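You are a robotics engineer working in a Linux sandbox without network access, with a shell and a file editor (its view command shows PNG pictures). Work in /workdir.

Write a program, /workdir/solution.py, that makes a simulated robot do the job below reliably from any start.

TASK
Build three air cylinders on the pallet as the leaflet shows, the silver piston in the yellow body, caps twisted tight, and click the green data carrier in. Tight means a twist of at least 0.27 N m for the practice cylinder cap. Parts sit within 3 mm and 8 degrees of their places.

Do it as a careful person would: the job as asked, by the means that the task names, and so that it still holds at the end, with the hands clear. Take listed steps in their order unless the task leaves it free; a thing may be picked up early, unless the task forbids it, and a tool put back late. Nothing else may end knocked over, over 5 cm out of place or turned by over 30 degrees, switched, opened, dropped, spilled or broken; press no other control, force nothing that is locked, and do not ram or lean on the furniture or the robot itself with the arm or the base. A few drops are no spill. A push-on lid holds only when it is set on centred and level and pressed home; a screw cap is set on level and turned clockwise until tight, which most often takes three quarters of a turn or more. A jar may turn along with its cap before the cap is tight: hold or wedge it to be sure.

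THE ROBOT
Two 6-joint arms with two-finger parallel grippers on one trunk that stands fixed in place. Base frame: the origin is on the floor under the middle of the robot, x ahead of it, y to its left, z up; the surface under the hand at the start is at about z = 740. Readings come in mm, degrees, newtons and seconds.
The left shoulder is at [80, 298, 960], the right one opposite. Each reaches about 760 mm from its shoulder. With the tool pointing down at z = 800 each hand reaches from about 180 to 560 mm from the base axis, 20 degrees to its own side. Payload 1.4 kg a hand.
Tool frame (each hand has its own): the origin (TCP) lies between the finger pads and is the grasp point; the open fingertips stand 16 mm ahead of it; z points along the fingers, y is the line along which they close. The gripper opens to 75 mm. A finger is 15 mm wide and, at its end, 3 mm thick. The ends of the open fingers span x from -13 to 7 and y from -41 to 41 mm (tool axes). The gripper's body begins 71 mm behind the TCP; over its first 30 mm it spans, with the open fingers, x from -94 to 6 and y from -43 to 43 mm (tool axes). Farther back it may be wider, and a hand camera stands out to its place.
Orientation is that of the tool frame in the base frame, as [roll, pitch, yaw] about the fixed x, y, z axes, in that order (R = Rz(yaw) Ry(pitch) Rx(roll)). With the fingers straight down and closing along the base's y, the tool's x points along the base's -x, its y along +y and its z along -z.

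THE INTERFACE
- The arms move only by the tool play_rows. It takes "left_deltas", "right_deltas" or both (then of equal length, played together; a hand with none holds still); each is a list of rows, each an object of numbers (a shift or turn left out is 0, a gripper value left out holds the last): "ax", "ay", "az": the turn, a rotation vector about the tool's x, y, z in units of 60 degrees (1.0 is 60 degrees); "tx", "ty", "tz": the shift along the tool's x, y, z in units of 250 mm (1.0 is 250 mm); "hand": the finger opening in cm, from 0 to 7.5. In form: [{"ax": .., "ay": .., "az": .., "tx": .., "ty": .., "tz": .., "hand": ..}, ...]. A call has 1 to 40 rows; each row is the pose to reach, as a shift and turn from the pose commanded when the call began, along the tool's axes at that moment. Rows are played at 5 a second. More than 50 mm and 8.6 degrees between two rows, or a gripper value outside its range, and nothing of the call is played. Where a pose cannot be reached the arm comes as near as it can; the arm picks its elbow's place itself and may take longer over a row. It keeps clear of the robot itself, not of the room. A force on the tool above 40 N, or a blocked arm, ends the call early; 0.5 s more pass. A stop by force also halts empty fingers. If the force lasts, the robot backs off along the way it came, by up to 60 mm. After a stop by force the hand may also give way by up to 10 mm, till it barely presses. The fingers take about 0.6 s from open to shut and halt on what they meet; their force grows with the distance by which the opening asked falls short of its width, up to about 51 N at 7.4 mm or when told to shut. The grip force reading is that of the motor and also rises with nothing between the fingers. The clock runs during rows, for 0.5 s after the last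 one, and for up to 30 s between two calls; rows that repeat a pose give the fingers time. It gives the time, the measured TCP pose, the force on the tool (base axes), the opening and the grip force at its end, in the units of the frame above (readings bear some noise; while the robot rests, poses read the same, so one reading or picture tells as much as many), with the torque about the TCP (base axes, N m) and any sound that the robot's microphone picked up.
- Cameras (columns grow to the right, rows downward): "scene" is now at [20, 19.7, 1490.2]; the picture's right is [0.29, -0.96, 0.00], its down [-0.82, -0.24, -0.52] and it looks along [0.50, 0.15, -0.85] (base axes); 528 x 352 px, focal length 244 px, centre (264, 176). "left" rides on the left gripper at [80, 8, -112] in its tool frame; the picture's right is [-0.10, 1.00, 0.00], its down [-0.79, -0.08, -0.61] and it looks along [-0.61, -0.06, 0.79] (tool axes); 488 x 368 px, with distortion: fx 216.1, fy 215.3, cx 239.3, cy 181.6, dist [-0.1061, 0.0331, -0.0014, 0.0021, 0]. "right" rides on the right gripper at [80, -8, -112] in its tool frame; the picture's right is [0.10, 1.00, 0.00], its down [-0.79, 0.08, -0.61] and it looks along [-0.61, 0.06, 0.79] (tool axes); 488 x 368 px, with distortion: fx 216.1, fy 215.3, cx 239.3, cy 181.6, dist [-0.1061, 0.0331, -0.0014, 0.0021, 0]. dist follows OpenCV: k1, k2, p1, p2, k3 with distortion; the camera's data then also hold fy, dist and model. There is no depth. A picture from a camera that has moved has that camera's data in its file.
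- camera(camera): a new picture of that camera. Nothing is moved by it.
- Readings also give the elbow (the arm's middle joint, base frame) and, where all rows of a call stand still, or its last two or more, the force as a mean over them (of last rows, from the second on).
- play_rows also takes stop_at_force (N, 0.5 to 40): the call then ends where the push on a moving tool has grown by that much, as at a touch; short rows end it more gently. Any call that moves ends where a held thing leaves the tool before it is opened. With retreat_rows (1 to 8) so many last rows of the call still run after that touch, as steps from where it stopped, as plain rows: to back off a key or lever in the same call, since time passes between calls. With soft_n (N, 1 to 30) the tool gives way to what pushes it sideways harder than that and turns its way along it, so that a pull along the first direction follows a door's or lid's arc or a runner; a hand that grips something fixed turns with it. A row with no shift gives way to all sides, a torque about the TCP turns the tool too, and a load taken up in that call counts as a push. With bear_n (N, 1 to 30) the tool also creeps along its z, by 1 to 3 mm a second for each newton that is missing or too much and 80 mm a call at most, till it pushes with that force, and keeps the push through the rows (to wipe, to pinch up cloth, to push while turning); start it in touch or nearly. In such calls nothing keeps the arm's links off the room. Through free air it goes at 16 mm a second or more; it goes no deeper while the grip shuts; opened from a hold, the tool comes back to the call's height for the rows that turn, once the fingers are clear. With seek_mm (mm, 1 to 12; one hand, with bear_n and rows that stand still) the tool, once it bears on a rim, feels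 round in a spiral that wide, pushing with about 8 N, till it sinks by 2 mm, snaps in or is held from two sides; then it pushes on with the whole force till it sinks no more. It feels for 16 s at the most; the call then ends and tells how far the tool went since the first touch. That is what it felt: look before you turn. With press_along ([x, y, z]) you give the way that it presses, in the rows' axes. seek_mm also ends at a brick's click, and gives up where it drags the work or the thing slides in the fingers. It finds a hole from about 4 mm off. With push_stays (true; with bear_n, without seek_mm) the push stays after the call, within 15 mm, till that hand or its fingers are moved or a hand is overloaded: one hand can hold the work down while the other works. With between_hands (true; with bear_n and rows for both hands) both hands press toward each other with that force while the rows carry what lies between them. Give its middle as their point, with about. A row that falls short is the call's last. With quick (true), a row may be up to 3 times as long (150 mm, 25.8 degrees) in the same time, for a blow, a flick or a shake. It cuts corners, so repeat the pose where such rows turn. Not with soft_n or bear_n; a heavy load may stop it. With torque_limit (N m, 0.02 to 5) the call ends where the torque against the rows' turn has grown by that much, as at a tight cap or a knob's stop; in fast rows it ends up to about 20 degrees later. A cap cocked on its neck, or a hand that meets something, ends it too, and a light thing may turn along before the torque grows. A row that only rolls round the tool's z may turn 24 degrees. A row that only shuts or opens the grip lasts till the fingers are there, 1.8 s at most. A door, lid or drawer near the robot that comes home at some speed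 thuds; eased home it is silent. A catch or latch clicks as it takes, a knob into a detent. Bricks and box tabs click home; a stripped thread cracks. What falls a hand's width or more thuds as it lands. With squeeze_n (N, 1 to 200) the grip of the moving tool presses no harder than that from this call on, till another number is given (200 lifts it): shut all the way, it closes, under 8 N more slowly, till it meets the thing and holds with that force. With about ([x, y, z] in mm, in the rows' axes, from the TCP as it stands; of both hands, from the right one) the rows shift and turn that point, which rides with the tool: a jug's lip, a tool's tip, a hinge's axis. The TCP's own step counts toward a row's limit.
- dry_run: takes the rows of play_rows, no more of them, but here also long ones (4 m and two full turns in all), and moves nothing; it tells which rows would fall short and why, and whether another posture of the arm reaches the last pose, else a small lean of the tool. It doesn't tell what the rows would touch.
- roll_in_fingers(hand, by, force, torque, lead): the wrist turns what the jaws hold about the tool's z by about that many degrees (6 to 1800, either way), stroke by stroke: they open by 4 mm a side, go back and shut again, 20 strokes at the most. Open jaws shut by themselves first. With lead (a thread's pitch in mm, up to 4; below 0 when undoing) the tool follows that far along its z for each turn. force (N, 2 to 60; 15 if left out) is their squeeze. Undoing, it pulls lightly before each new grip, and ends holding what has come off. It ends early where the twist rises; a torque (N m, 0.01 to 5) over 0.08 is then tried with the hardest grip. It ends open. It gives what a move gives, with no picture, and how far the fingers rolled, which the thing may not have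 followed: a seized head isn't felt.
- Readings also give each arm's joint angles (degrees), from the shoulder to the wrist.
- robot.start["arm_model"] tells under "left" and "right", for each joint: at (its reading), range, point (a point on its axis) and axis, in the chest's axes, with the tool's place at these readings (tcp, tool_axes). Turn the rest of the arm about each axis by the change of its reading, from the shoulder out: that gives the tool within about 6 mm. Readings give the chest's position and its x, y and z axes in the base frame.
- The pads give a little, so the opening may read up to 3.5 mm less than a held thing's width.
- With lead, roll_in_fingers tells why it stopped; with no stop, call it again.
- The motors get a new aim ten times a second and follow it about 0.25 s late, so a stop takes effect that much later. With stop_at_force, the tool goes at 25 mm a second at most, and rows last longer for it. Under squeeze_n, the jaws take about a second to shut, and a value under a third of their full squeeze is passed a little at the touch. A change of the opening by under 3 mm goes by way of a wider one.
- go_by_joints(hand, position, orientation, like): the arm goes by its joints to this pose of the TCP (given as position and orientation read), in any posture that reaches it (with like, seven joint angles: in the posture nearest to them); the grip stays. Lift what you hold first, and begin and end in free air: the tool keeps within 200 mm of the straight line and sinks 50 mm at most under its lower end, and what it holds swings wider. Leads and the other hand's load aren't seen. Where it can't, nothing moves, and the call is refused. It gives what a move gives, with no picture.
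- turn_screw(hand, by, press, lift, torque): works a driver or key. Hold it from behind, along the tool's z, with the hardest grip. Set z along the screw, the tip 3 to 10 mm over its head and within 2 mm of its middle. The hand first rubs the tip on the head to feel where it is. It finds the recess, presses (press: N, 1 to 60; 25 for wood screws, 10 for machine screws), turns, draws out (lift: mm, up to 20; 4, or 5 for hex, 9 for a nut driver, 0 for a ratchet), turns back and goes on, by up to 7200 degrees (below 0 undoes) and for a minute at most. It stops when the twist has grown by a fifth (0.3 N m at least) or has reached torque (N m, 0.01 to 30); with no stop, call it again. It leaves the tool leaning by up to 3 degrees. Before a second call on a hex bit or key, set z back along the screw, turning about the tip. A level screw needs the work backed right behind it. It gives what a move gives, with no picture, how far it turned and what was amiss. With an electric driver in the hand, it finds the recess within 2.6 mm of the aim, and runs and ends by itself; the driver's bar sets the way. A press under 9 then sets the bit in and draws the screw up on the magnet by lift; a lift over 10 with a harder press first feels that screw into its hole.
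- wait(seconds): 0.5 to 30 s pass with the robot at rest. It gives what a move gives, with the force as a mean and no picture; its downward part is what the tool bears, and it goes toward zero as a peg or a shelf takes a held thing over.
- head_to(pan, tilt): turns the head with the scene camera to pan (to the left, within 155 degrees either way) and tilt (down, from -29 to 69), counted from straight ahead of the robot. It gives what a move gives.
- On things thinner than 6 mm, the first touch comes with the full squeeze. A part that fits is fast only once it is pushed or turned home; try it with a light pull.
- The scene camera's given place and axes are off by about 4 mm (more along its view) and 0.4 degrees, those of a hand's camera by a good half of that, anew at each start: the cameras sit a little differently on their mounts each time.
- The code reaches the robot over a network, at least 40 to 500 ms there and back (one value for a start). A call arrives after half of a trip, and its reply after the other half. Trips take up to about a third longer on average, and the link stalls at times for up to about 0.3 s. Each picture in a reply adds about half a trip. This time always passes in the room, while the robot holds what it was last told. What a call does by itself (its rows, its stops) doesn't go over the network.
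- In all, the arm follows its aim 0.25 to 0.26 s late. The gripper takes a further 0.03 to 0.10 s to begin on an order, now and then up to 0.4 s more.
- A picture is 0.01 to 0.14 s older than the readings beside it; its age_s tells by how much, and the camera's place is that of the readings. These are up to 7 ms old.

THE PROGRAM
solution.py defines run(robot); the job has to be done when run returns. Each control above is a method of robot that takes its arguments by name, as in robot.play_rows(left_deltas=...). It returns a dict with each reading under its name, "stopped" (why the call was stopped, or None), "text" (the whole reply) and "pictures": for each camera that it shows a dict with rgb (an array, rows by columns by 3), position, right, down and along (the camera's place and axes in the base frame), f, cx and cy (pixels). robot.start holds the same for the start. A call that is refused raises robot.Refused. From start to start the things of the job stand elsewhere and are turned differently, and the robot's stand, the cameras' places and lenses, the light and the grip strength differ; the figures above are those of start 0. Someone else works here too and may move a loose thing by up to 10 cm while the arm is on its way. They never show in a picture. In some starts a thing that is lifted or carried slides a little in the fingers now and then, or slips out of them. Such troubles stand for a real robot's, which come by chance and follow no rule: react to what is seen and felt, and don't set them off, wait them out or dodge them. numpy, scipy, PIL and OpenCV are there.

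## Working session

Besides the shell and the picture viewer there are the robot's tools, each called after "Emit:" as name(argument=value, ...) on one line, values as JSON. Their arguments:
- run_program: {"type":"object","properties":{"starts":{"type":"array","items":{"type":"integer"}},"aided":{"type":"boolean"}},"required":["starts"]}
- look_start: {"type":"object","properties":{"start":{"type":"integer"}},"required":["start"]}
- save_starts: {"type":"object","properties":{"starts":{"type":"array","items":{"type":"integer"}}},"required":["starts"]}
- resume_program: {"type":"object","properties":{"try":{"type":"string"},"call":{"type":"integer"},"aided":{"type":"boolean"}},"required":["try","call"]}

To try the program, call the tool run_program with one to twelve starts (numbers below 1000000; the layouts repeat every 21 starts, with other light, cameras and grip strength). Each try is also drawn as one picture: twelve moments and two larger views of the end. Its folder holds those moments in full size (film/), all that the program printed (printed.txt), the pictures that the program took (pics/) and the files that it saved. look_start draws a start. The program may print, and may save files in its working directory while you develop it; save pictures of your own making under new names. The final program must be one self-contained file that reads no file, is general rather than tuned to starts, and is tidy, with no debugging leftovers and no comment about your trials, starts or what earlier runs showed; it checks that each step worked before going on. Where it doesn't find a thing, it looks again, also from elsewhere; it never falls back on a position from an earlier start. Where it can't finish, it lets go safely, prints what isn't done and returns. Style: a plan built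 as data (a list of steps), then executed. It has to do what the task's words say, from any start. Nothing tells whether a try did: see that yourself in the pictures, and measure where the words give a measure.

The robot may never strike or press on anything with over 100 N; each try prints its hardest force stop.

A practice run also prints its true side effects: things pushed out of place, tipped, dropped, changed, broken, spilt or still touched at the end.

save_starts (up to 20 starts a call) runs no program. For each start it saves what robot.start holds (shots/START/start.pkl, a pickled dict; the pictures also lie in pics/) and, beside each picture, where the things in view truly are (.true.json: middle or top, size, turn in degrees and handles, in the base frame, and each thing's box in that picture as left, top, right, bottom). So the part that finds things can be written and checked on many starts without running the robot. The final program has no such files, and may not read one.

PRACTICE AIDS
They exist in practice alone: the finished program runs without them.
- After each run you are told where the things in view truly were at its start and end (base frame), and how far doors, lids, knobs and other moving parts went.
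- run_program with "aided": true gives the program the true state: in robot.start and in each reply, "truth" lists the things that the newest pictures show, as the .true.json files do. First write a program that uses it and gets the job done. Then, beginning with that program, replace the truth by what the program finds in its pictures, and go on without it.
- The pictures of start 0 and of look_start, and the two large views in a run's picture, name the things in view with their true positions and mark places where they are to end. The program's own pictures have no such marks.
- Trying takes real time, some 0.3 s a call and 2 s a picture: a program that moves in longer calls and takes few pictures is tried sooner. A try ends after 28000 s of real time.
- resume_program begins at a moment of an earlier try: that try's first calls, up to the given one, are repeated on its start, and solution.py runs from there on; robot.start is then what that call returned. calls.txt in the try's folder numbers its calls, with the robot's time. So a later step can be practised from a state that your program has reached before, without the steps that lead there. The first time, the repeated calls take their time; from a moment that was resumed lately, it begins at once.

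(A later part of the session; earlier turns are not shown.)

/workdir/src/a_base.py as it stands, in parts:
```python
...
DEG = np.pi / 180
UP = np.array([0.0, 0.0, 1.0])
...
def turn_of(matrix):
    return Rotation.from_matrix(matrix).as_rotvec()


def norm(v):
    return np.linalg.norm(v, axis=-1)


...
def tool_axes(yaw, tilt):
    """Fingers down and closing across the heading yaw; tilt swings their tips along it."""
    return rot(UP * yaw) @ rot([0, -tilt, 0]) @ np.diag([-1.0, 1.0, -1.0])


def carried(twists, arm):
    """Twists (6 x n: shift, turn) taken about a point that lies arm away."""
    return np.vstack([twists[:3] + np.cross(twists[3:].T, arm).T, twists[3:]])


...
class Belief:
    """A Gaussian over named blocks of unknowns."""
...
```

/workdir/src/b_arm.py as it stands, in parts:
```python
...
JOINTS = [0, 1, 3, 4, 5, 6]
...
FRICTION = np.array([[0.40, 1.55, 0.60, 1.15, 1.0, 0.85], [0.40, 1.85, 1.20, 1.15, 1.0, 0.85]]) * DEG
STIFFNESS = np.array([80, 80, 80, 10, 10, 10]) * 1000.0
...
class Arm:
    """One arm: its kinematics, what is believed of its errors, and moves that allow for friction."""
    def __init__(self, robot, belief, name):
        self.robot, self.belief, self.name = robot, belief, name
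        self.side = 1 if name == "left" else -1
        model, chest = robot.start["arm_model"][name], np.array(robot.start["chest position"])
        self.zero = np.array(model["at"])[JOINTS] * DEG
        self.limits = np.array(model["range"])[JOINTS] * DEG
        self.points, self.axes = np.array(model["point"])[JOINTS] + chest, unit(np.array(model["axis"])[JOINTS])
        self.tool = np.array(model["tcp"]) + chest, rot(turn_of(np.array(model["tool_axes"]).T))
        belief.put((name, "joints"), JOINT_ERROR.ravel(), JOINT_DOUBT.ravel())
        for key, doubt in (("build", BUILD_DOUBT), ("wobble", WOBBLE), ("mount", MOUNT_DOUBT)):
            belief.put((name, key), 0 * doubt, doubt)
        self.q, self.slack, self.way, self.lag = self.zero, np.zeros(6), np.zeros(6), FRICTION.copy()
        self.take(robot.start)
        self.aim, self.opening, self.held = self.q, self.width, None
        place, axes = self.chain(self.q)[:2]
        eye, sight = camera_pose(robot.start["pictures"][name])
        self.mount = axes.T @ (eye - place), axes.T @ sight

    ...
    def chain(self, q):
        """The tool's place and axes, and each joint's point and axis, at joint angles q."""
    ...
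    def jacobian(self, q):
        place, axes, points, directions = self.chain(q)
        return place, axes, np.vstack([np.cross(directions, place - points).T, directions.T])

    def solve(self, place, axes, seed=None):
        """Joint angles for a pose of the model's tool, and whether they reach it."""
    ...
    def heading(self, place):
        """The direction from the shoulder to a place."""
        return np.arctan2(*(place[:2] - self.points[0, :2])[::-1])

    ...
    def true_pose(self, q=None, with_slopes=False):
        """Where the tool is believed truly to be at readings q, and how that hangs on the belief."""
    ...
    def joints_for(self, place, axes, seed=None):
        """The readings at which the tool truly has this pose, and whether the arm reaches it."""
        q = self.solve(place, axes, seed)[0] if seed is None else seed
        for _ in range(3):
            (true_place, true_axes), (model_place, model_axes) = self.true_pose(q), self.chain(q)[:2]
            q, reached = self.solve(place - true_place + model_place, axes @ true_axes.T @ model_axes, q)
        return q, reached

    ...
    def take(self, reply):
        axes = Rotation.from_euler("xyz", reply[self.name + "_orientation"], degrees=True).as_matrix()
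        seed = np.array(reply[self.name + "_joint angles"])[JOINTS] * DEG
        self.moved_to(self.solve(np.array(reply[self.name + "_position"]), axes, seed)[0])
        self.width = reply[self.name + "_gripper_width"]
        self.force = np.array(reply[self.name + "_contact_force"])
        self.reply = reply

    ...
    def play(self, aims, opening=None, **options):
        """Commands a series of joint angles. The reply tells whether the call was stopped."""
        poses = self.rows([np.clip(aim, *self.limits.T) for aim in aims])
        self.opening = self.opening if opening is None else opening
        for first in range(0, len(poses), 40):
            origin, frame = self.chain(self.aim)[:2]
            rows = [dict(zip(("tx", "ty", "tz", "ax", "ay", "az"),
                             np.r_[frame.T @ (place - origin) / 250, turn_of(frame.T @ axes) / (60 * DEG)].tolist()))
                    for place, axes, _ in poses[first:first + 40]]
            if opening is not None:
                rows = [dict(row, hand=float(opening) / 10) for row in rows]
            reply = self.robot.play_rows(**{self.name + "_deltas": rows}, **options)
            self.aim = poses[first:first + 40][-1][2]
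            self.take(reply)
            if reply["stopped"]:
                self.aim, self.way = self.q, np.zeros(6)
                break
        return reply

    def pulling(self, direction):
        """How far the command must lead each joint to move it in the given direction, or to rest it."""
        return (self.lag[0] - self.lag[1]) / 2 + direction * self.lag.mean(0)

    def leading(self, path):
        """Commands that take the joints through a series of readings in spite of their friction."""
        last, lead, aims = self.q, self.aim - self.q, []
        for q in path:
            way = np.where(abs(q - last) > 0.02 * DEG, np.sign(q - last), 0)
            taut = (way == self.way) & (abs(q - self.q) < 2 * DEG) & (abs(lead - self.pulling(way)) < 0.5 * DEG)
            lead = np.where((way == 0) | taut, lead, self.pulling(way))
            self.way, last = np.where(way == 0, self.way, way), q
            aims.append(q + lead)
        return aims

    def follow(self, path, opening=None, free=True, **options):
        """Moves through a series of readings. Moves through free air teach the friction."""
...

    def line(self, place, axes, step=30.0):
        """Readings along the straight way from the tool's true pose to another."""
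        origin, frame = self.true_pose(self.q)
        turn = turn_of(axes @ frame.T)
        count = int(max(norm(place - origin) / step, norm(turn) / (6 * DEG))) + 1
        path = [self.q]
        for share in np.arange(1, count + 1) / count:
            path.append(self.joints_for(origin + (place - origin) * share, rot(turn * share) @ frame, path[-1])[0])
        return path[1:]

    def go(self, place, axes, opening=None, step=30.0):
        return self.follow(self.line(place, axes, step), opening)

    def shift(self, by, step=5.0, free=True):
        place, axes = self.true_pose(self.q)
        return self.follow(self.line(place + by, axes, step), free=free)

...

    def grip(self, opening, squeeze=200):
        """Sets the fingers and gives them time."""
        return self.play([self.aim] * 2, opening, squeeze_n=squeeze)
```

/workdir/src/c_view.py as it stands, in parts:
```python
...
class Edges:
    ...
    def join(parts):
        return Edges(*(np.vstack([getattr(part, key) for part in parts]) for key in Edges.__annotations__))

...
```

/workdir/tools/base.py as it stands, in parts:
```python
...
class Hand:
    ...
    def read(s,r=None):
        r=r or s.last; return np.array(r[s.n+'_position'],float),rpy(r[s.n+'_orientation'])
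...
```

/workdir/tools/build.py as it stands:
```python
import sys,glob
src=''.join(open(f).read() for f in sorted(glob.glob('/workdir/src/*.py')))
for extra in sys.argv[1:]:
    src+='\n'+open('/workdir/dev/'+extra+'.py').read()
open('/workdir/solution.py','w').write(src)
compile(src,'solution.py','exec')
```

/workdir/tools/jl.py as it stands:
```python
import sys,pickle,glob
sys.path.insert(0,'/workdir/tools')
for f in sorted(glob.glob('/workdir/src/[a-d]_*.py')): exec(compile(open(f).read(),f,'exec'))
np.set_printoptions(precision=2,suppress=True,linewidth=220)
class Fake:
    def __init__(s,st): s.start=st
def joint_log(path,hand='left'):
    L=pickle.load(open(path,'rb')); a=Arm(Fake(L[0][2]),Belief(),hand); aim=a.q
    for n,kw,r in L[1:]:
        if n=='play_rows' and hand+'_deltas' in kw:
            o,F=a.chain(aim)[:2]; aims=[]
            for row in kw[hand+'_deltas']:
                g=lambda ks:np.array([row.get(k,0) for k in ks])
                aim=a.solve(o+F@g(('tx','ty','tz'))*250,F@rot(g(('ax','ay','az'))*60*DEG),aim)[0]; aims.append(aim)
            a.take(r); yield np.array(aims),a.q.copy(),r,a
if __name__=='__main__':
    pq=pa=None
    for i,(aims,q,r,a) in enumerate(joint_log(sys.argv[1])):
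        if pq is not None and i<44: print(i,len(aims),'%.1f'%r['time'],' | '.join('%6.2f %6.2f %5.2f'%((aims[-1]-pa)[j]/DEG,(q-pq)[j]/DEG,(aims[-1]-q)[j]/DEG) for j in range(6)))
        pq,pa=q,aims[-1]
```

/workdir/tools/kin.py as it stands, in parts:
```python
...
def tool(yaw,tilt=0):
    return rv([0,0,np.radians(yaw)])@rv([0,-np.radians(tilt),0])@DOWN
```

Emit:
run_program(starts=[3], aided=true)

```text
start 3: the program ran to its end; ended at 127 s after 99 calls; force stops 0; side effects: none; picture: runs/013_start3/film.png
truly, at the start (base frame, mm): practice pallet middle [493.0, 73.0, 754.0], turned -90.0 degrees; red practice cylinder body middle [570.0, 502.0, 755.0], turned 139.0 degrees; black practice piston middle [402.0, -234.0, 754.0], turned -65.0 degrees; yellow practice cylinder body middle [390.0, 423.0, 755.0], turned 60.0 degrees; silver practice piston middle [635.0, -163.0, 754.0], turned 60.0 degrees; practice spring middle [370.0, -15.0, 750.0], turned 28.0 degrees; white practice cylinder body middle [658.0, 376.0, 755.0], turned 46.0 degrees; black practice piston middle [444.0, -280.0, 754.0], turned 72.0 degrees; practice spring middle [393.0, 70.0, 750.0], turned 173.0 degrees; practice cylinder cap middle [558.0, 416.0, 768.0], turned -89.0 degrees; practice cylinder cap middle [560.0, 340.0, 768.0], turned -89.0 degrees; practice cylinder cap middle [562.0, 264.0, 768.0], turned -89.0 degrees; data carrier middle [604.0, -205.0, 750.0], turned -91.0 degrees; cylinder shell board middle [518.0, 339.0, 753.0], turned -89.0 degrees
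truly, at the end (base frame, mm): practice pallet middle [493.0, 73.0, 754.0], turned -90.0 degrees; red practice cylinder body middle [570.0, 502.0, 755.0], turned 139.0 degrees; black practice piston middle [402.0, -234.0, 754.0], turned -65.0 degrees; yellow practice cylinder body middle [390.0, 423.0, 755.0], turned 60.0 degrees; silver practice piston middle [635.0, -163.0, 754.0], turned 60.0 degrees; practice spring middle [370.0, -15.0, 750.0], turned 28.0 degrees; white practice cylinder body middle [658.0, 376.0, 755.0], turned 46.0 degrees; black practice piston middle [444.0, -280.0, 754.0], turned 72.0 degrees; practice spring middle [393.0, 70.0, 750.0], turned 173.0 degrees; practice cylinder cap middle [558.0, 416.0, 768.0], turned -89.0 degrees; practice cylinder cap middle [560.0, 340.0, 768.0], turned -89.0 degrees; practice cylinder cap middle [562.0, 264.0, 768.0], turned -89.0 degrees; data carrier middle [604.0, -205.0, 750.0], turned -91.0 degrees; cylinder shell board middle [518.0, 339.0, 753.0], turned -89.0 degrees; air cylinder leaflet middle [729.0, 80.0, 873.0], turned -87.0 degrees; piston and spring board middle [510.0, -155.0, 747.0], turned -90.0 degrees
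[12.29 52.27 50.9  68.83 90.01  0.01]
rows 12.7
[[ 1.3   1.39  1.48  1.69  1.78  1.92  1.53  1.68  1.76  1.86  1.94  2.07]
 [-0.63 -0.82 -0.98 -1.34 -1.53 -1.89 -1.33 -1.51 -1.57 -1.76 -1.94 -2.19]
 [ 0.63  0.73  0.8   1.05  1.15  1.37  1.2   1.23  1.21  1.31  1.4   1.52]]
joints 10.299999999999997
[[ 1.7   1.36  1.57  1.66  1.79  1.41  1.53  1.61  1.74  1.83  1.43  1.51]
 [-1.19 -0.84 -1.24 -1.39 -1.66 -0.83 -1.07 -1.22 -1.49 -1.67 -0.78 -0.96]
 [ 1.28  0.87  1.07  1.14  1.27  0.93  0.95  1.01  1.15  1.24  0.95  1.05]]
back 17.700000000000003
[[ 1.7   1.76  1.54  1.6   1.75  1.74  1.89  1.8   1.76  1.85  1.38  1.36]
 [-1.36 -1.47 -0.9  -1.5  -1.28 -1.81 -1.95 -1.34 -1.77 -1.16 -0.58 -0.6 ]
 [ 1.46  1.71  1.36  1.39  1.33  1.47  1.66  1.34  1.71  1.4   1.    0.94]]
slow 29.500000000000007
[[ 1.32  1.39  1.57  1.7   1.8   1.5   1.57  1.45  1.5   1.52  1.55  1.64]
 [-1.59 -1.47 -1.41 -2.11 -1.76 -1.1  -1.71 -1.3  -1.13 -1.88 -1.31 -1.66]
 [ 1.27  1.17  1.24  1.61  1.36  1.1   1.34  1.24  1.13  1.46  1.16  1.31]]
j 1
[[-0.15 -0.06  0.02  0.06  0.15  0.21  0.26  0.35  0.43  0.47  0.44  0.51]
 [ 0.04  0.09  0.17  0.09 -0.11 -0.04  0.03 -0.02  0.08 -0.11 -0.06  0.08]]
j 2
[[ 1.23  1.35  1.44  1.4   1.35  1.42  1.49  1.67  1.78  1.91  2.03  1.63]
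 [-0.18 -0.22 -0.18 -0.3  -0.1  -0.06 -0.18 -0.37 -0.37 -0.44 -0.49 -0.51]]
j 5
[[-0.29 -0.27 -0.19 -0.27 -0.1  -0.27 -0.35 -0.37 -0.35 -0.14 -0.07 -0.21]
 [ 1.02  1.14  0.86  0.98  1.1   0.93  1.05  0.96  1.08  1.    1.13  1.05]]
calls 100 cpu 1
```

```bash
cd /workdir; python - <<'E'
s=open('src/b_arm.py').read()
i=s.index('    def leading(self')
j=s.index('    def line(self')
s=s[:i]+'''    def follow(self, path, opening=None, load=None, **options):
        """Moves through a series of readings, leading each joint by its friction and pressing with load
        (a force and a torque). Moves through free air teach the friction."""
        start, way, aims = self.q, np.zeros(6), []
        for last, q in zip([start] + path, path):
            way = np.where(abs(q - last) > 1e-5, np.sign(q - last), way)
            aims.append(q + self.pulling(way) + (0 if load is None else load @ self.jacobian(q)[2] / STIFFNESS))
        reply = self.play(aims + aims[-1:], opening, **options)
        if load is None and not reply["stopped"]:
            for row, sign in enumerate((1, -1)):
                seen = np.clip(sign * (self.aim - self.q), FRICTION[row] * 0.2, FRICTION[row] * 1.8 + 0.3 * DEG)
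                self.lag[row] += 0.45 * (way == sign) * (seen - self.lag[row])
        return reply

'''+s[j:]
i=s.index('    def shift(self')
j=s.index('    def grip(self')
s=s[:i]+'''    def fine_step(self, point, by, joints=(1, 3, 4)):
        """The joint step that shifts a point of the tool. The elbow sticks and slips most, so it rests."""
        slopes = carried(self.jacobian(self.q)[2], self.chain(self.q)[1] @ point)
        step, count = np.zeros(6), len(joints)
        step[list(joints)] = np.linalg.solve(slopes[:count, joints], by[:count])
        return step * (abs(step) > 0.06 * DEG)

    def sink(self, point, depth, load=None):
        """Lowers a point of the tool by a short way, slowly."""
        step, count = self.fine_step(point, -depth * UP), int(abs(depth) / 3) + 1
        return self.follow([self.q + step * share for share in np.arange(1, count + 1) / count], load=load)

    def trim(self, point, target, across=0.5, height=1.5):
        """Brings a point of the tool to a target close by. Returns what is left."""
        for attempt in range(13):
            place, axes = self.true_pose()
            miss, ease = target - place - axes @ point, 1 + attempt / 12
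            if attempt < 8 and abs(miss[2]) > height * ease:
                step = self.fine_step(point, miss)
                run_up = [self.q + step - self.fine_step(point, -5 * UP)] if miss[2] > -4 else []
                self.follow(run_up + [self.q + step])
            elif attempt < 12 and norm(miss[:2]) > across * ease:
                self.follow([self.q + self.fine_step(point, miss, (3, 4))])
            else:
                self.tries = attempt
                return miss

'''+s[j:]
s=s.replace("self.q, self.slack, self.way, self.lag = self.zero, np.zeros(6), np.zeros(6), FRICTION.copy()","self.q, self.slack, self.lag = self.zero, np.zeros(6), FRICTION.copy()").replace("self.aim, self.way = self.q, np.zeros(6)","self.aim = self.q")
open('src/b_arm.py','w').write(s)
E
cat > dev/e7.py <<'E'
def run(robot):
    B=Belief(); a=Arm(robot,B,'left'); rng=np.random.default_rng(1); tip=np.array([0,0,20.])
    for i in range(14):
        r,t=[(400,0),(470,5),(520,18),(590,35)][i%4]; hd=rng.uniform(-.3,.1)
        S=np.array([60+r*np.cos(hd)+rng.uniform(-8,8),300+r*np.sin(hd),812.]); ax=tool_axes(hd+rng.uniform(-.3,.3),t*DEG)
        a.follow([a.joints_for(S+[-20,0,50],ax)[0]]); a.go(S+UP*25-ax@tip,ax); a.go(S+UP*7-ax@tip,ax,step=10)
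        P=lambda:a.true_pose()[0]+a.true_pose()[1]@tip-S
        o='%d q3 %.0f first %s'%(r,a.q[2]/DEG,P()-UP*7); m=a.trim(tip,S,.5,.8); o+=' n %d %s rot %s'%(a.tries,m,turn_of(a.true_pose()[1]@ax.T)/DEG)
        for k in range(2): a.sink(tip,4); o+=' %s'%P().round(1)
        print(o)
    print(a.lag/DEG)
E
python tools/build.py e7 log
```

```text
(no output)
```

Emit:
run_program(starts=[0], aided=true)

```text
start 0: the program ran to its end; ended at 241 s after 158 calls; force stops 0; side effects: none; picture: runs/014_start0/film.png
truly, at the start (base frame, mm): practice pallet middle [490.0, 135.0, 754.0], turned -90.0 degrees; red practice cylinder body middle [558.0, 531.0, 755.0], turned -24.0 degrees; black practice piston middle [477.0, -264.0, 754.0], turned -2.0 degrees; practice spring middle [374.0, 209.0, 750.0], turned -38.0 degrees; yellow practice cylinder body middle [393.0, 520.0, 755.0], turned -164.0 degrees; silver practice piston middle [608.0, 6.0, 754.0], turned -43.0 degrees; practice spring middle [584.0, 194.0, 750.0], turned 44.0 degrees; white practice cylinder body middle [389.0, 378.0, 755.0], turned 120.0 degrees; black practice piston middle [402.0, -17.0, 754.0], turned 133.0 degrees; practice spring middle [361.0, -37.0, 750.0], turned 171.0 degrees; practice cylinder cap middle [552.0, 461.0, 768.0], turned -90.0 degrees; practice cylinder cap middle [552.0, 385.0, 768.0], turned -90.0 degrees; practice cylinder cap middle [552.0, 309.0, 768.0], turned -90.0 degrees; data carrier middle [361.0, 157.0, 750.0], turned 161.0 degrees; cylinder shell board middle [510.0, 385.0, 753.0], turned -90.0 degrees; piston and spring board middle [519.0, -116.0, 747.0], turned -88.0 degrees
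truly, at the end (base frame, mm): practice pallet middle [460.0, 141.0, 754.0], turned -90.0 degrees; red practice cylinder body middle [558.0, 531.0, 755.0], turned -24.0 degrees; black practice piston middle [477.0, -264.0, 754.0], turned -2.0 degrees; practice spring middle [374.0, 209.0, 750.0], turned -38.0 degrees; yellow practice cylinder body middle [393.0, 520.0, 755.0], turned -164.0 degrees; silver practice piston middle [608.0, 6.0, 754.0], turned -43.0 degrees; practice spring middle [584.0, 194.0, 750.0], turned 44.0 degrees; white practice cylinder body middle [389.0, 378.0, 755.0], turned 120.0 degrees; black practice piston middle [402.0, -17.0, 754.0], turned 133.0 degrees; practice spring middle [361.0, -37.0, 750.0], turned 171.0 degrees; practice cylinder cap middle [552.0, 461.0, 768.0], turned -90.0 degrees; practice cylinder cap middle [552.0, 385.0, 768.0], turned -90.0 degrees; practice cylinder cap middle [552.0, 309.0, 768.0], turned -90.0 degrees; data carrier middle [361.0, 157.0, 750.0], turned 161.0 degrees; cylinder shell board middle [510.0, 385.0, 753.0], turned -90.0 degrees; air cylinder leaflet middle [760.0, 204.0, 873.0], turned -86.0 degrees
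400 q3 74 first [ 0.82 -0.22  1.22] n 2 [-0.15 -0.4   0.41] rot [ 0.5   0.52 -0.02] [ 1.   0.1 -1.6] [ 2.6 -0.  -5.3]
470 q3 55 first [-3.27 -1.09 -5.95] n 4 [ 0.07 -0.29 -0.33] rot [0.28 0.26 0.35] [ 2.1  0.2 -0.2] [ 1.8  0.1 -0.6]
520 q3 60 first [-1.62  0.23  2.15] n 11 [-0.83 -0.06  2.97] rot [-0.29  0.23  0.22] [ 1.5 -0.2 -3.5] [ 1.6 -0.1 -3.5]
590 q3 63 first [-2.27  1.06 -0.73] n 2 [-0.04 -0.45  0.67] rot [ 0.11  0.01 -0.15] [ 1.3 -0.1 -2.9] [ 1.1 -0.1 -5.6]
400 q3 74 first [ 1.82 -0.23  0.57] n 9 [-0.18 -0.04 -2.05] rot [ 0.32  1.03 -0.36] [ 1.4 -0.2  1.2] [-0.3  0.1 -3. ]
470 q3 57 first [-0.27 -1.41  1.42] n 5 [ 0.03 -0.36 -0.65] rot [ 0.35  0.17 -0.22] [-0.1  0.7 -0.4] [-1.2  0.9 -4.6]
520 q3 61 first [-0.58 -0.96  0.07] n 4 [-0.53  0.01 -0.18] rot [ 0.2   0.01 -0.07] [ 0.4 -0.1 -3.8] [ 0.7  0.1 -7.5]
590 q3 62 first [-1.98  0.92  0.78] n 8 [-0.17  0.09  4.66] rot [-0.12  0.8   0.01] [-0.2  0.3 -4.8] [ 0.1  0.1 -4.9]
400 q3 76 first [-1.98  1.02  3.61] n 9 [ 0.73 -0.01  5.49] rot [-0.34 -0.68  0.1 ] [ 0.6 -0.2 -6.2] [-0.  -0.1 -6.6]
470 q3 57 first [-4.56  0.5  -1.26] n 2 [-0.3   0.1   0.63] rot [-0.02  0.25 -0.13] [ 1.8 -0.3 -1.7] [ 0.4 -0.1 -5.3]
520 q3 62 first [1.96 0.44 2.24] n 4 [ 0.2  -0.1  -0.44] rot [0.04 0.77 0.02] [-0.9  0.3 -1.1] [ 0.2 -0.1 -5.1]
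590 q3 62 first [-0.48  3.11 -1.02] n 8 [0.37 0.13 5.49] rot [-0.63  0.78 -0.49] [ 1.9 -0.  -5.1] [ 1.7 -0.1 -5.3]
400 q3 77 first [-1.57  0.42 -0.96] n 8 [ 0.08  0.05 -0.73] rot [ 0.29  0.52 -0.04] [ 1.1 -0.2 -4.8] [ 2.8 -0.4 -5.9]
470 q3 50 first [1.21 0.05 3.61] n 12 [-1.86  0.48  4.65] rot [0.16 0.5  0.04] [ 4.1 -1.1 -5.5] [ 4.1 -1.1 -5.6]
[[0.13 0.72 0.78 1.2  0.83 1.23]
 [0.13 1.77 1.26 0.83 0.97 0.92]]
calls 159 cpu 1
```

```bash
cd /workdir; cat > tmp/f4.py <<'E'
import sys; sys.path.insert(0,'tools')
from jl import *
pq=pa=None
for i,(aims,q,r,a) in enumerate(joint_log(sys.argv[1])):
    if pq is not None and int(sys.argv[2])<=i<int(sys.argv[3]):
        print(i,'%.1f'%r['time'],'q2 %.2f'%(q[1]/DEG),'aims-pq',((aims-pq)[:,1]/DEG)[-5:],' | '.join('%6.2f %5.2f'%((q-pq)[j]/DEG,(aims[-1]-q)[j]/DEG) for j in (1,2,3)))
    pq,pa=q,aims[-1]
E
python tmp/f4.py runs/014_start0/log.pkl 8 58
```

```text
8 14.1 q2 55.47 aims-pq [6.14 6.14]   5.40  0.74 |  -9.41  0.86 |   3.20  0.23
9 15.9 q2 56.04 aims-pq [-1.95 -1.97  0.98  0.98]   0.57  0.41 |   5.23  0.45 |  -4.19 -0.86
10 17.4 q2 56.13 aims-pq [-2.4   0.84  0.84]   0.10  0.74 |   0.05 -0.00 |  -1.06 -0.56
11 18.7 q2 56.10 aims-pq [-0.56 -0.56]  -0.03 -0.53 |  -0.17  0.22 |   0.20  0.53
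12 20.1 q2 56.15 aims-pq [-0.56 -0.56]   0.05 -0.61 |  -0.10  0.15 |   0.15  0.60
13 21.4 q2 56.02 aims-pq [-0.56 -0.56]  -0.13 -0.44 |   0.27 -0.22 |  -0.06  0.78
14 22.9 q2 56.17 aims-pq [0.99 1.24 1.24]   0.15  1.10 |  -0.06  0.12 |  -0.48 -0.52
15 24.5 q2 56.12 aims-pq [1.15 1.4  1.4 ]  -0.05  1.45 |   0.22 -0.16 |  -0.16 -0.75
16 26.0 q2 47.23 aims-pq [ -4.3  -10.05 -10.05]  -8.89 -1.16 |   7.49  1.26 | -12.19 -1.41
17 27.4 q2 51.75 aims-pq [6.18 6.18]   4.53  1.65 |  -4.55 -1.81 |   0.72  1.33
18 28.9 q2 52.38 aims-pq [1.95 2.57 2.57]   0.62  1.95 |   2.29  0.20 |  -3.01 -0.87
19 30.2 q2 53.21 aims-pq [2.76 2.76]   0.83  1.93 |   0.01 -0.27 |  -1.06 -0.85
20 31.8 q2 53.58 aims-pq [-1.87  2.05  2.05]   0.37  1.68 |   0.09 -0.34 |  -0.15 -0.69
21 33.3 q2 54.08 aims-pq [-2.3   1.59  1.59]   0.50  1.09 |  -0.20 -0.04 |   0.00 -0.67
22 34.9 q2 54.01 aims-pq [-2.72  0.88  0.88]  -0.07  0.95 |   0.04 -0.28 |   0.03 -0.45
23 36.4 q2 54.10 aims-pq [-2.68  0.7   0.7 ]   0.10  0.61 |  -0.30  0.06 |   0.20 -0.55
24 37.9 q2 54.07 aims-pq [-2.63  0.47  0.47]  -0.03  0.50 |   0.01 -0.24 |   0.22 -0.48
25 39.5 q2 54.12 aims-pq [-2.62  0.29  0.29]   0.05  0.24 |  -0.07 -0.16 |   0.03 -0.47
26 41.0 q2 54.13 aims-pq [-2.64  0.06  0.06]   0.01  0.05 |  -0.10 -0.13 |   0.19 -0.56
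27 42.4 q2 54.01 aims-pq [-0.58 -0.58]  -0.12 -0.46 |   0.12 -0.34 |  -0.10 -0.64
28 43.7 q2 54.02 aims-pq [-0.58 -0.58]   0.00 -0.58 |  -0.01 -0.22 |   0.00 -0.79
29 45.0 q2 53.99 aims-pq [-0.58 -0.58]  -0.03 -0.55 |  -0.01 -0.22 |  -0.36 -0.52
30 46.6 q2 54.06 aims-pq [0.65 0.89 0.89]   0.07  0.82 |   0.11 -0.34 |  -0.29 -0.59
31 48.1 q2 54.09 aims-pq [0.84 1.07 1.07]   0.03  1.04 |  -0.04 -0.18 |   0.01 -0.89
32 50.2 q2 51.13 aims-pq [-1.35 -2.54 -3.73 -4.92 -4.92]  -2.96 -1.96 |   2.78  0.64 | -16.51 -0.90
33 51.6 q2 51.80 aims-pq [3.04 3.04]   0.67  2.37 |  -1.33 -2.60 |  -0.44  1.41
34 53.3 q2 54.17 aims-pq [2.33 3.21 4.12 4.12]   2.37  1.75 |   1.33  0.01 |  -2.81 -0.80
35 54.7 q2 55.12 aims-pq [2.46 2.46]   0.95  1.51 |   0.06 -0.67 |  -0.82 -1.08
36 56.2 q2 55.02 aims-pq [-2.47  1.41  1.41]  -0.11  1.52 |   0.06 -0.66 |  -0.45 -0.86
37 57.7 q2 55.46 aims-pq [1.77 2.   2.  ]   0.45  1.55 |  -0.26 -0.34 |  -0.28 -0.90
38 59.3 q2 55.69 aims-pq [1.77 2.   2.  ]   0.23  1.77 |   0.16 -0.76 |  -0.29 -0.90
39 61.4 q2 38.06 aims-pq [ -6.48 -10.61 -14.74 -18.87 -18.87] -17.63 -1.24 |  17.08  0.41 |  35.82  0.69
40 63.0 q2 43.27 aims-pq [7.12 7.12]   5.21  1.91 |  -7.57 -1.42 |   1.88  0.93
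41 64.7 q2 45.13 aims-pq [2.19 2.65 3.14 3.14]   1.86  1.27 |   1.64  1.31 |  -2.93 -1.37
42 66.0 q2 46.35 aims-pq [2.65 2.65]   1.21  1.44 |   0.18 -0.54 |  -0.16 -1.13
43 67.6 q2 46.29 aims-pq [-2.46  1.25  1.25]  -0.06  1.31 |   0.05 -0.42 |  -0.49 -0.85
44 69.1 q2 46.38 aims-pq [-2.43  1.2   1.2 ]   0.09  1.11 |  -0.10 -0.27 |   0.19 -0.97
45 70.6 q2 46.36 aims-pq [-2.47  1.02  1.02]  -0.02  1.04 |  -0.01 -0.35 |  -0.25 -0.61
46 72.2 q2 46.34 aims-pq [-2.45  0.93  0.93]  -0.02  0.95 |  -0.31 -0.05 |   0.20 -0.63
47 73.5 q2 46.21 aims-pq [-0.23 -0.23]  -0.13 -0.10 |  -0.27 -0.09 |   0.90  0.50
48 75.0 q2 46.40 aims-pq [-1.99  1.3   1.3 ]   0.19  1.10 |  -0.25 -0.11 |  -0.04 -0.83
49 76.6 q2 46.37 aims-pq [-1.98  1.32  1.32]  -0.03  1.35 |   0.06 -0.41 |  -0.23 -0.46
50 77.9 q2 46.24 aims-pq [-0.16 -0.16]  -0.14 -0.02 |   0.05 -0.40 |   0.39  0.75
51 79.5 q2 46.40 aims-pq [1.48 1.76 1.76]   0.17  1.59 |  -0.03 -0.32 |  -0.33 -0.62
52 81.1 q2 46.99 aims-pq [1.66 1.93 1.93]   0.59  1.34 |   0.06 -0.41 |  -0.04 -0.90
53 82.7 q2 48.67 aims-pq [1.95 2.55 2.55]   1.68  0.87 | -12.74  0.34 |   3.35  0.49
54 84.0 q2 53.87 aims-pq [6.4 6.4]   5.20  1.20 |  -7.58 -0.73 |   2.98  0.94
55 85.6 q2 54.21 aims-pq [1.43 1.8  1.8 ]   0.34  1.46 |   3.54  0.56 |  -3.46 -0.62
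56 87.0 q2 55.18 aims-pq [2.36 2.36]   0.97  1.39 |  -0.06  0.02 |  -0.83 -0.46
57 88.3 q2 55.15 aims-pq [-0.11 -0.11]  -0.03 -0.08 |  -0.08  0.05 |   0.11  0.99
```

```bash
cd /workdir; cat > dev/e8.py <<'E'
def run(robot):
    B=Belief(); a=Arm(robot,B,'left'); S=np.array([520,200,880.]); hd=a.heading(S)
    q=a.solve(S,tool_axes(hd,12*DEG))[0]; print(q/DEG); a.follow([q]); a.lag=FRICTION.copy()
    jr=lambda:np.array(a.reply['left_joint angles'])[JOINTS]
    o=[]
    for k in range(4): a.play([a.q+a.pulling(0)]); o.append(np.r_[a.q/DEG,jr()])
    print(np.array(o))
    for j,hs in ((1,(2,2.4,2.8,3.2,3.6,4.2)),(2,(1.4,1.8,2.2,2.6,3)),(3,(1.5,2,2.5,3,3.5)),(4,(1.5,2,2.5,3))):
        e=np.eye(6)[j]*DEG
        for h in hs:
            o=[]
            for sg in (1,1,1,-1,-1,-1):
                q0=a.q; r=q0+a.pulling(0); a.play([r+sg*h*e,r]); o.append((a.q-q0)[j]/DEG)
            print('j',j+1,h,np.array(o))
E
python tools/build.py e8 log
```

```text
(no output)
```

Emit:
run_program(starts=[0], aided=true)

```text
start 0: the program ran to its end; ended at 170 s after 125 calls; force stops 0; side effects: none; picture: runs/015_start0/film.png
truly, at the start (base frame, mm): practice pallet middle [490.0, 135.0, 754.0], turned -90.0 degrees; red practice cylinder body middle [558.0, 531.0, 755.0], turned -24.0 degrees; black practice piston middle [477.0, -264.0, 754.0], turned -2.0 degrees; practice spring middle [374.0, 209.0, 750.0], turned -38.0 degrees; yellow practice cylinder body middle [393.0, 520.0, 755.0], turned -164.0 degrees; silver practice piston middle [608.0, 6.0, 754.0], turned -43.0 degrees; practice spring middle [584.0, 194.0, 750.0], turned 44.0 degrees; white practice cylinder body middle [389.0, 378.0, 755.0], turned 120.0 degrees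; black practice piston middle [402.0, -17.0, 754.0], turned 133.0 degrees; practice spring middle [361.0, -37.0, 750.0], turned 171.0 degrees; practice cylinder cap middle [552.0, 461.0, 768.0], turned -90.0 degrees; practice cylinder cap middle [552.0, 385.0, 768.0], turned -90.0 degrees; practice cylinder cap middle [552.0, 309.0, 768.0], turned -90.0 degrees; data carrier middle [361.0, 157.0, 750.0], turned 161.0 degrees; cylinder shell board middle [510.0, 385.0, 753.0], turned -90.0 degrees; piston and spring board middle [519.0, -116.0, 747.0], turned -88.0 degrees
truly, at the end (base frame, mm): practice pallet middle [490.0, 135.0, 754.0], turned -90.0 degrees; red practice cylinder body middle [558.0, 531.0, 755.0], turned -24.0 degrees; black practice piston middle [477.0, -264.0, 754.0], turned -2.0 degrees; practice spring middle [374.0, 209.0, 750.0], turned -38.0 degrees; yellow practice cylinder body middle [393.0, 520.0, 755.0], turned -164.0 degrees; silver practice piston middle [608.0, 6.0, 754.0], turned -43.0 degrees; practice spring middle [584.0, 194.0, 750.0], turned 44.0 degrees; white practice cylinder body middle [389.0, 378.0, 755.0], turned 120.0 degrees; black practice piston middle [402.0, -17.0, 754.0], turned 133.0 degrees; practice spring middle [361.0, -37.0, 750.0], turned 171.0 degrees; practice cylinder cap middle [552.0, 461.0, 768.0], turned -90.0 degrees; practice cylinder cap middle [552.0, 385.0, 768.0], turned -90.0 degrees; practice cylinder cap middle [552.0, 309.0, 768.0], turned -90.0 degrees; data carrier middle [361.0, 157.0, 750.0], turned 161.0 degrees; air cylinder leaflet middle [760.0, 204.0, 873.0], turned -86.0 degrees; cylinder shell board middle [510.0, 385.0, 753.0], turned -90.0 degrees
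[12.27 46.69 60.92 60.39 90.    0.  ]
[[12.09 47.17 60.8  59.74 90.28 -0.1  12.1  47.2  60.7  59.8  90.3  -0.1 ]
 [12.11 47.1  60.92 59.69 90.38 -0.09 12.1  47.2  60.8  59.8  90.4  -0.1 ]
 [12.11 47.1  60.92 59.69 90.38 -0.09 12.1  47.2  60.8  59.8  90.4  -0.1 ]
 [12.11 47.12 60.85 59.73 90.38 -0.09 12.1  47.2  60.8  59.8  90.4  -0.1 ]]
j 2 2 [ 0.03  0.01 -0.03  0.11 -0.13 -0.05]
j 2 2.4 [ 0.15  0.01 -0.   -0.09  0.08 -0.11]
j 2 2.8 [-0.    0.17  0.   -0.2  -0.1   0.08]
j 2 3.2 [ 0.09  0.38  0.17  0.09 -0.17 -0.18]
j 2 3.6 [-0.    0.02  0.24 -0.12 -0.13 -0.25]
j 2 4.2 [ 1.45  0.99  0.79 -0.17 -0.54 -0.36]
j 3 1.4 [-0.54 -0.11 -0.11 -0.42 -0.71 -1.03]
j 3 1.8 [-0.2   0.11  0.39 -1.15 -0.31 -0.77]
j 3 2.2 [-0.52  0.2   0.78 -0.59 -0.49  0.09]
j 3 2.6 [-0.16 -0.09 -0.16 -2.52 -0.94 -1.69]
j 3 3 [ 0.24  0.33  0.27 -0.46 -0.34 -0.92]
j 4 1.5 [ 0.15  0.62 -0.1   0.19  0.01 -0.17]
j 4 2 [ 0.07  0.82  0.63 -0.08  0.06 -0.46]
j 4 2.5 [ 0.84  0.06  1.01 -1.13 -0.26 -0.17]
j 4 3 [ 0.57  0.69  0.28 -0.76 -0.79 -0.96]
j 4 3.5 [ 0.38  0.59  0.82 -0.98 -0.99 -1.25]
j 5 1.5 [ 0.1  -0.02 -0.01 -0.09  0.01  0.01]
j 5 2 [ 0.08  0.11  0.11 -0.01 -0.02 -0.06]
j 5 2.5 [ 0.07  0.31  0.32 -0.32 -0.11 -0.23]
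j 5 3 [ 0.35  0.39  0.38 -0.3  -0.37 -0.43]
calls 126 cpu 1
```

```bash
cd /workdir; cat > tmp/f5.py <<'E'
import sys; sys.path.insert(0,'tools')
from jl import *
pq=pa=None; pt=0
for i,(aims,q,r,a) in enumerate(joint_log(sys.argv[1])):
    jr=np.array(r['left_joint angles'])[JOINTS]
    if pq is not None and int(sys.argv[2])<=i<int(sys.argv[3]):
        print(i,'%.1f'%(r['time']-pt),'pulse',((aims[0]-pq)/DEG)[1:4],'move',((q-pq)/DEG)[1:4],(jr-pj)[1:4],'q',jr[1:4],'F',r['left_contact_force'])
    pq,pa,pj,pt=q,aims[-1],jr,r['time']
E
python tmp/f5.py runs/015_start0/log.pkl 35 83; python - <<'E'
import pickle
L=pickle.load(open('/workdir/runs/015_start0/log.pkl','rb'))
for i in (42,43,44,45): print(L[i][1])
E
```

```text
35 1.3 pulse [ 4.02 -0.24 -0.04] move [ 1.45 -0.33  0.07] [ 1.4 -0.2  0. ] q [48.6 59.7 59.8] F [1.6, -0.5, -1.4]
36 1.6 pulse [ 4.02 -0.24 -0.04] move [ 0.99 -0.08 -0.21] [ 1.  -0.2 -0.2] q [49.6 59.5 59.6] F [-1.7, 0.3, -0.8]
37 1.3 pulse [ 4.01 -0.22 -0.05] move [ 0.79 -0.13  0.04] [0.7 0.  0. ] q [50.3 59.5 59.6] F [-1.1, 0.1, -1.7]
38 1.3 pulse [-4.39 -0.22 -0.05] move [-0.17  0.1  -0.13] [-0.1  0.   0. ] q [50.2 59.5 59.6] F [-1.9, 0.3, 0.1]
39 1.5 pulse [-4.4  -0.21 -0.06] move [-0.54 -0.2   0.14] [-0.6 -0.1  0. ] q [49.6 59.4 59.6] F [0.2, -0.7, 1.3]
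40 1.3 pulse [-4.4  -0.2  -0.06] move [-0.36 -0.43 -0.01] [-0.3 -0.4  0. ] q [49.3 59.  59.6] F [-10.1, 2.8, -2.6]
41 1.6 pulse [-0.2   1.2  -0.06] move [-0.08 -0.54  0.02] [ 0.  -0.7  0.1] q [49.3 58.3 59.7] F [-5.4, 1.6, -1.4]
42 1.3 pulse [-0.2   1.2  -0.06] move [ 0.02 -0.11  0.09] [-0.1  0.   0. ] q [49.2 58.3 59.7] F [-3.4, 1.8, -2.0]
43 1.3 pulse [-0.2   1.2  -0.06] move [ 0.04 -0.11  0.07] [ 0.1 -0.1  0.1] q [49.3 58.2 59.8] F [1.1, 0.2, 0.1]
44 1.4 pulse [-0.2  -1.6  -0.06] move [-0.1  -0.42 -0.18] [-0.1 -0.5 -0.1] q [49.2 57.7 59.7] F [-1.8, 1.0, -1.5]
45 1.3 pulse [-0.2  -1.59 -0.06] move [ 0.07 -0.71  0.14] [ 0.  -0.6  0. ] q [49.2 57.1 59.7] F [1.7, 0.1, 0.4]
46 1.3 pulse [-0.2  -1.59 -0.07] move [-0.2  -1.03 -0.07] [-0.1 -1.2  0.1] q [49.1 55.9 59.8] F [-2.5, -0.6, -0.5]
47 1.4 pulse [-0.2   1.61 -0.06] move [-0.14 -0.2  -0.07] [-0.1 -0.3  0. ] q [49.  55.6 59.8] F [-9.4, 2.0, -3.3]
48 1.3 pulse [-0.2   1.6  -0.06] move [0.09 0.11 0.21] [0.1 0.2 0.1] q [49.1 55.8 59.9] F [-2.0, 0.0, -1.4]
49 1.3 pulse [-0.2   1.6  -0.06] move [-0.03  0.39 -0.06] [0.  0.4 0. ] q [49.1 56.2 59.9] F [-6.4, 1.9, -2.0]
50 1.4 pulse [-0.21 -1.99 -0.07] move [ 0.13 -1.15  0.12] [ 0.  -1.1  0.1] q [49.1 55.1 60. ] F [5.9, -0.5, 0.6]
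51 1.3 pulse [-0.21 -1.98 -0.07] move [-0.07 -0.31 -0.02] [-0.1 -0.3 -0.1] q [49.  54.8 59.9] F [3.2, -0.6, 0.9]
52 1.3 pulse [-0.21 -1.98 -0.07] move [-0.11 -0.77 -0.12] [ 0.  -0.9  0. ] q [49.  53.9 59.9] F [4.8, -1.8, 1.4]
53 1.4 pulse [-0.2   2.01 -0.07] move [-0.06 -0.52 -0.02] [-0.1 -0.3 -0.2] q [48.9 53.6 59.7] F [-8.7, 1.1, -2.7]
54 1.3 pulse [-0.2   2.01 -0.07] move [-0.09  0.2  -0.11] [0.  0.  0.1] q [48.9 53.6 59.8] F [-7.3, 1.4, -2.6]
55 1.4 pulse [-0.2   2.01 -0.07] move [-0.01  0.78 -0.07] [0.  0.7 0. ] q [48.9 54.3 59.8] F [-7.7, 2.4, -2.3]
56 1.3 pulse [-0.21 -2.38 -0.07] move [ 0.1  -0.59  0.09] [ 0.1 -0.6  0. ] q [49.  53.7 59.8] F [4.8, -0.9, 0.8]
57 1.4 pulse [-0.21 -2.37 -0.07] move [ 0.04 -0.49  0.15] [-0.1 -0.3  0. ] q [48.9 53.4 59.8] F [2.6, -0.3, 0.9]
58 1.3 pulse [-0.21 -2.37 -0.08] move [-0.14  0.09 -0.25] [ 0.  -0.1 -0.1] q [48.9 53.3 59.7] F [-3.2, 1.1, -1.1]
59 1.4 pulse [-0.21  2.41 -0.07] move [ 0.03 -0.16  0.23] [-0.1  0.   0.1] q [48.8 53.3 59.8] F [-6.7, 1.8, -2.3]
60 1.4 pulse [-0.21  2.41 -0.07] move [-0.01 -0.09 -0.  ] [ 0.  -0.1  0. ] q [48.8 53.2 59.8] F [-8.0, 2.5, -2.5]
61 1.3 pulse [-0.21  2.41 -0.07] move [-0.06 -0.16 -0.07] [ 0.  -0.2  0. ] q [48.8 53.  59.8] F [-8.7, 2.8, -3.9]
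62 1.3 pulse [-0.22 -2.77 -0.08] move [ 0.07 -2.52  0.15] [ 0.  -2.4  0.1] q [48.8 50.6 59.9] F [4.0, -0.9, 2.3]
63 1.6 pulse [-0.23 -2.75 -0.09] move [-0.23 -0.94 -0.13] [-0.2 -1.1  0. ] q [48.6 49.5 59.9] F [1.0, -1.4, 0.8]
64 1.3 pulse [-0.23 -2.75 -0.09] move [-0.02 -1.69  0.01] [ 0.  -1.6 -0.1] q [48.6 47.9 59.8] F [6.0, -0.9, 3.4]
65 1.3 pulse [-0.22  2.83 -0.08] move [-0.28  0.24 -0.27] [-0.2  0.  -0.1] q [48.4 47.9 59.7] F [-6.7, 1.1, -1.6]
66 1.4 pulse [-0.22  2.84 -0.08] move [0.07 0.33 0.1 ] [0.  0.6 0. ] q [48.4 48.5 59.7] F [-7.9, 1.8, -3.9]
67 1.3 pulse [-0.22  2.84 -0.08] move [0.14 0.27 0.2 ] [0.1 0.3 0.1] q [48.5 48.8 59.8] F [-1.1, 0.0, -1.2]
68 1.4 pulse [-0.23 -3.13 -0.09] move [-0.06 -0.46 -0.07] [ 0.1 -0.7  0.1] q [48.6 48.1 59.9] F [6.6, -2.0, 2.8]
69 1.6 pulse [-0.24 -3.13 -0.1 ] move [ 0.05 -0.34 -0.01] [-0.1 -0.1 -0.2] q [48.5 48.  59.7] F [4.9, -1.3, 0.6]
70 1.3 pulse [-0.24 -3.12 -0.1 ] move [-0.21 -0.92 -0.27] [-0.1 -1.2  0. ] q [48.4 46.8 59.7] F [5.4, -1.1, 2.2]
71 1.3 pulse [-0.23 -0.14  1.41] move [-0.   -0.05  0.15] [-0.1  0.1  0. ] q [48.3 46.9 59.7] F [-2.5, 0.0, -0.9]
72 1.4 pulse [-0.23 -0.14  1.41] move [-0.09 -0.53  0.62] [ 0.  -0.6  0.6] q [48.3 46.3 60.3] F [-1.0, -0.4, 0.6]
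73 1.3 pulse [-0.23 -0.13  1.4 ] move [-0.13  0.23 -0.1 ] [-0.1  0.1  0. ] q [48.2 46.4 60.3] F [-6.4, 1.6, -2.8]
74 1.3 pulse [-0.23 -0.13 -1.59] move [ 0.14 -0.93  0.19] [ 0.  -0.7  0. ] q [48.2 45.7 60.3] F [0.2, 0.6, 0.3]
75 1.4 pulse [-0.24 -0.13 -1.6 ] move [-0.01 -0.    0.01] [0.  0.1 0. ] q [48.2 45.8 60.3] F [-3.8, 1.5, -1.5]
76 1.3 pulse [-0.24 -0.13 -1.6 ] move [ 0.05 -0.08 -0.17] [ 0.1 -0.2 -0.1] q [48.3 45.6 60.2] F [6.5, -1.5, 2.6]
77 1.4 pulse [-0.24 -0.13  1.9 ] move [-0.09  0.23  0.07] [-0.1  0.3  0.1] q [48.2 45.9 60.3] F [-3.2, 1.2, -1.4]
78 1.5 pulse [-0.24 -0.13  1.9 ] move [ 0.03 -0.95  0.82] [-0.1 -0.9  0.7] q [48.1 45.  61. ] F [-3.4, 1.2, -1.6]
79 1.3 pulse [-0.24 -0.13  1.9 ] move [-0.19 -0.64  0.63] [-0.1 -0.6  0.6] q [48.  44.4 61.6] F [-9.9, 3.2, -4.2]
80 1.4 pulse [-0.24 -0.12 -2.1 ] move [-0.02 -0.2  -0.08] [ 0.  -0.4  0.1] q [48.  44.  61.7] F [-1.9, 1.4, -0.9]
81 1.3 pulse [-0.24 -0.12 -2.1 ] move [ 0.02 -0.08  0.06] [ 0.   0.  -0.1] q [48.  44.  61.6] F [-5.5, 1.1, -3.2]
82 1.4 pulse [-0.24 -0.12 -2.1 ] move [-0.08 -0.27 -0.46] [ 0.  -0.5 -0.2] q [48.  43.5 61.4] F [-0.2, -1.2, -0.5]
{'left_deltas': [{'tx': 0.016368840339152015, 'ty': -0.0014892439058272475, 'tz': 0.0025934085234377968, 'ax': 4.210504484467182e-05, 'ay': 0.010000148871368833, 'az': 6.16091826260952e-05}, {'tx': -0.014121220439289229, 'ty': -0.0013108548002902479, 'tz': -0.01678935030561969, 'ax': 4.49213392612547e-06, 'ay': -0.013332638223180869, 'az': -9.355572154979553e-05}]}
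{'left_deltas': [{'tx': 0.018134434481086682, 'ty': 0.0008064106120094699, 'tz': 0.009259454448577313, 'ax': 4.4724496093396005e-05, 'ay': 0.013335301801715023, 'az': 8.311920285655569e-05}, {'tx': -0.012414816446935656, 'ty': 0.0009955737204955298, 'tz': -0.01001918758273861, 'ax': -3.4915290611512274e-06, 'ay': -0.009997484971383145, 'az': -6.913412169252003e-05}]}
{'left_deltas': [{'tx': 0.030044970564845976, 'ty': -0.0021040213235074094, 'tz': 0.01787647527988691, 'ax': -0.0012560335448817692, 'ay': 0.023318220742648714, 'az': 0.0018003840675742638}, {'tx': -0.0006683108567834452, 'ty': -0.001958452006044537, 'tz': -0.00109286639091036, 'ax': -0.001287313337857153, 'ay': -1.4430261125923844e-05, 'az': 0.0016240977849546513}]}
{'left_deltas': [{'tx': -0.030879253656762296, 'ty': -0.0021485070286888838, 'tz': -0.02040840626353105, 'ax': -1.5529500740153325e-05, 'ay': -0.023333535453832283, 'az': -0.0002010866361721927}, {'tx': -0.0006690485179473403, 'ty': -0.0023470236233903356, 'tz': -0.0006864556036287374, 'ax': 8.191699722262079e-06, 'ay': -1.0574462209594217e-06, 'az': -2.713815349524716e-06}]}
```

```bash
cd /workdir; cat > dev/e9.py <<'E'
def run(robot):
    B=Belief(); a=Arm(robot,B,'left'); S=np.array([520,300,880.]); hd=a.heading(S)
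    q=a.solve(S,tool_axes(hd,10*DEG))[0]; print(q/DEG); a.follow([q])
    def gbj(aim):
        p,R=a.chain(aim)[:2]; r=robot.go_by_joints(hand='left',position=p.tolist(),orientation=Rotation.from_matrix(R).as_euler('xyz',degrees=True).tolist()); a.aim=aim; a.take(r)
    def F():
        r=robot.wait(seconds=1.5); a.take(r); return np.r_[a.force[0],a.force[2],np.array(r['left_joint angles'])[[1,3,4]]]
    d=np.array([0,.5,-1,.5,0,0])*DEG; e=np.eye(6)*DEG
    q=a.q; a.play([q]); print('before sync',F()); gbj(q); print('synced',F())
    def series(tag,moves):
        o=[]
        for m in moves: a.play(m); o.append(F())
        print(tag); print(np.array(o).T)
    series('zero',[[q]]*6)
    series('stair',[[q+k*.15*d] for k in (1,2,3,4,3,2,1,0,-1,-2,-3,-4,-3,-2,-1,0)])
    series('j2 pulse',[[q+s*1.2*e[1],q] for s in (1,1,1,-1,-1,-1,1,-1)])
    series('j5 pulse',[[q+s*.7*e[4],q] for s in (1,1,1,-1,-1,-1)])
    series('j4 pulse',[[q+s*.9*e[3],q] for s in (1,1,1,-1,-1,-1)])
    series('j2 stair',[[q+k*.3*e[1]] for k in (1,2,3,2,1,0,-1,-2,-3,-2,-1,0)])
E
python tools/build.py e9 log
```

```text
(no output)
```

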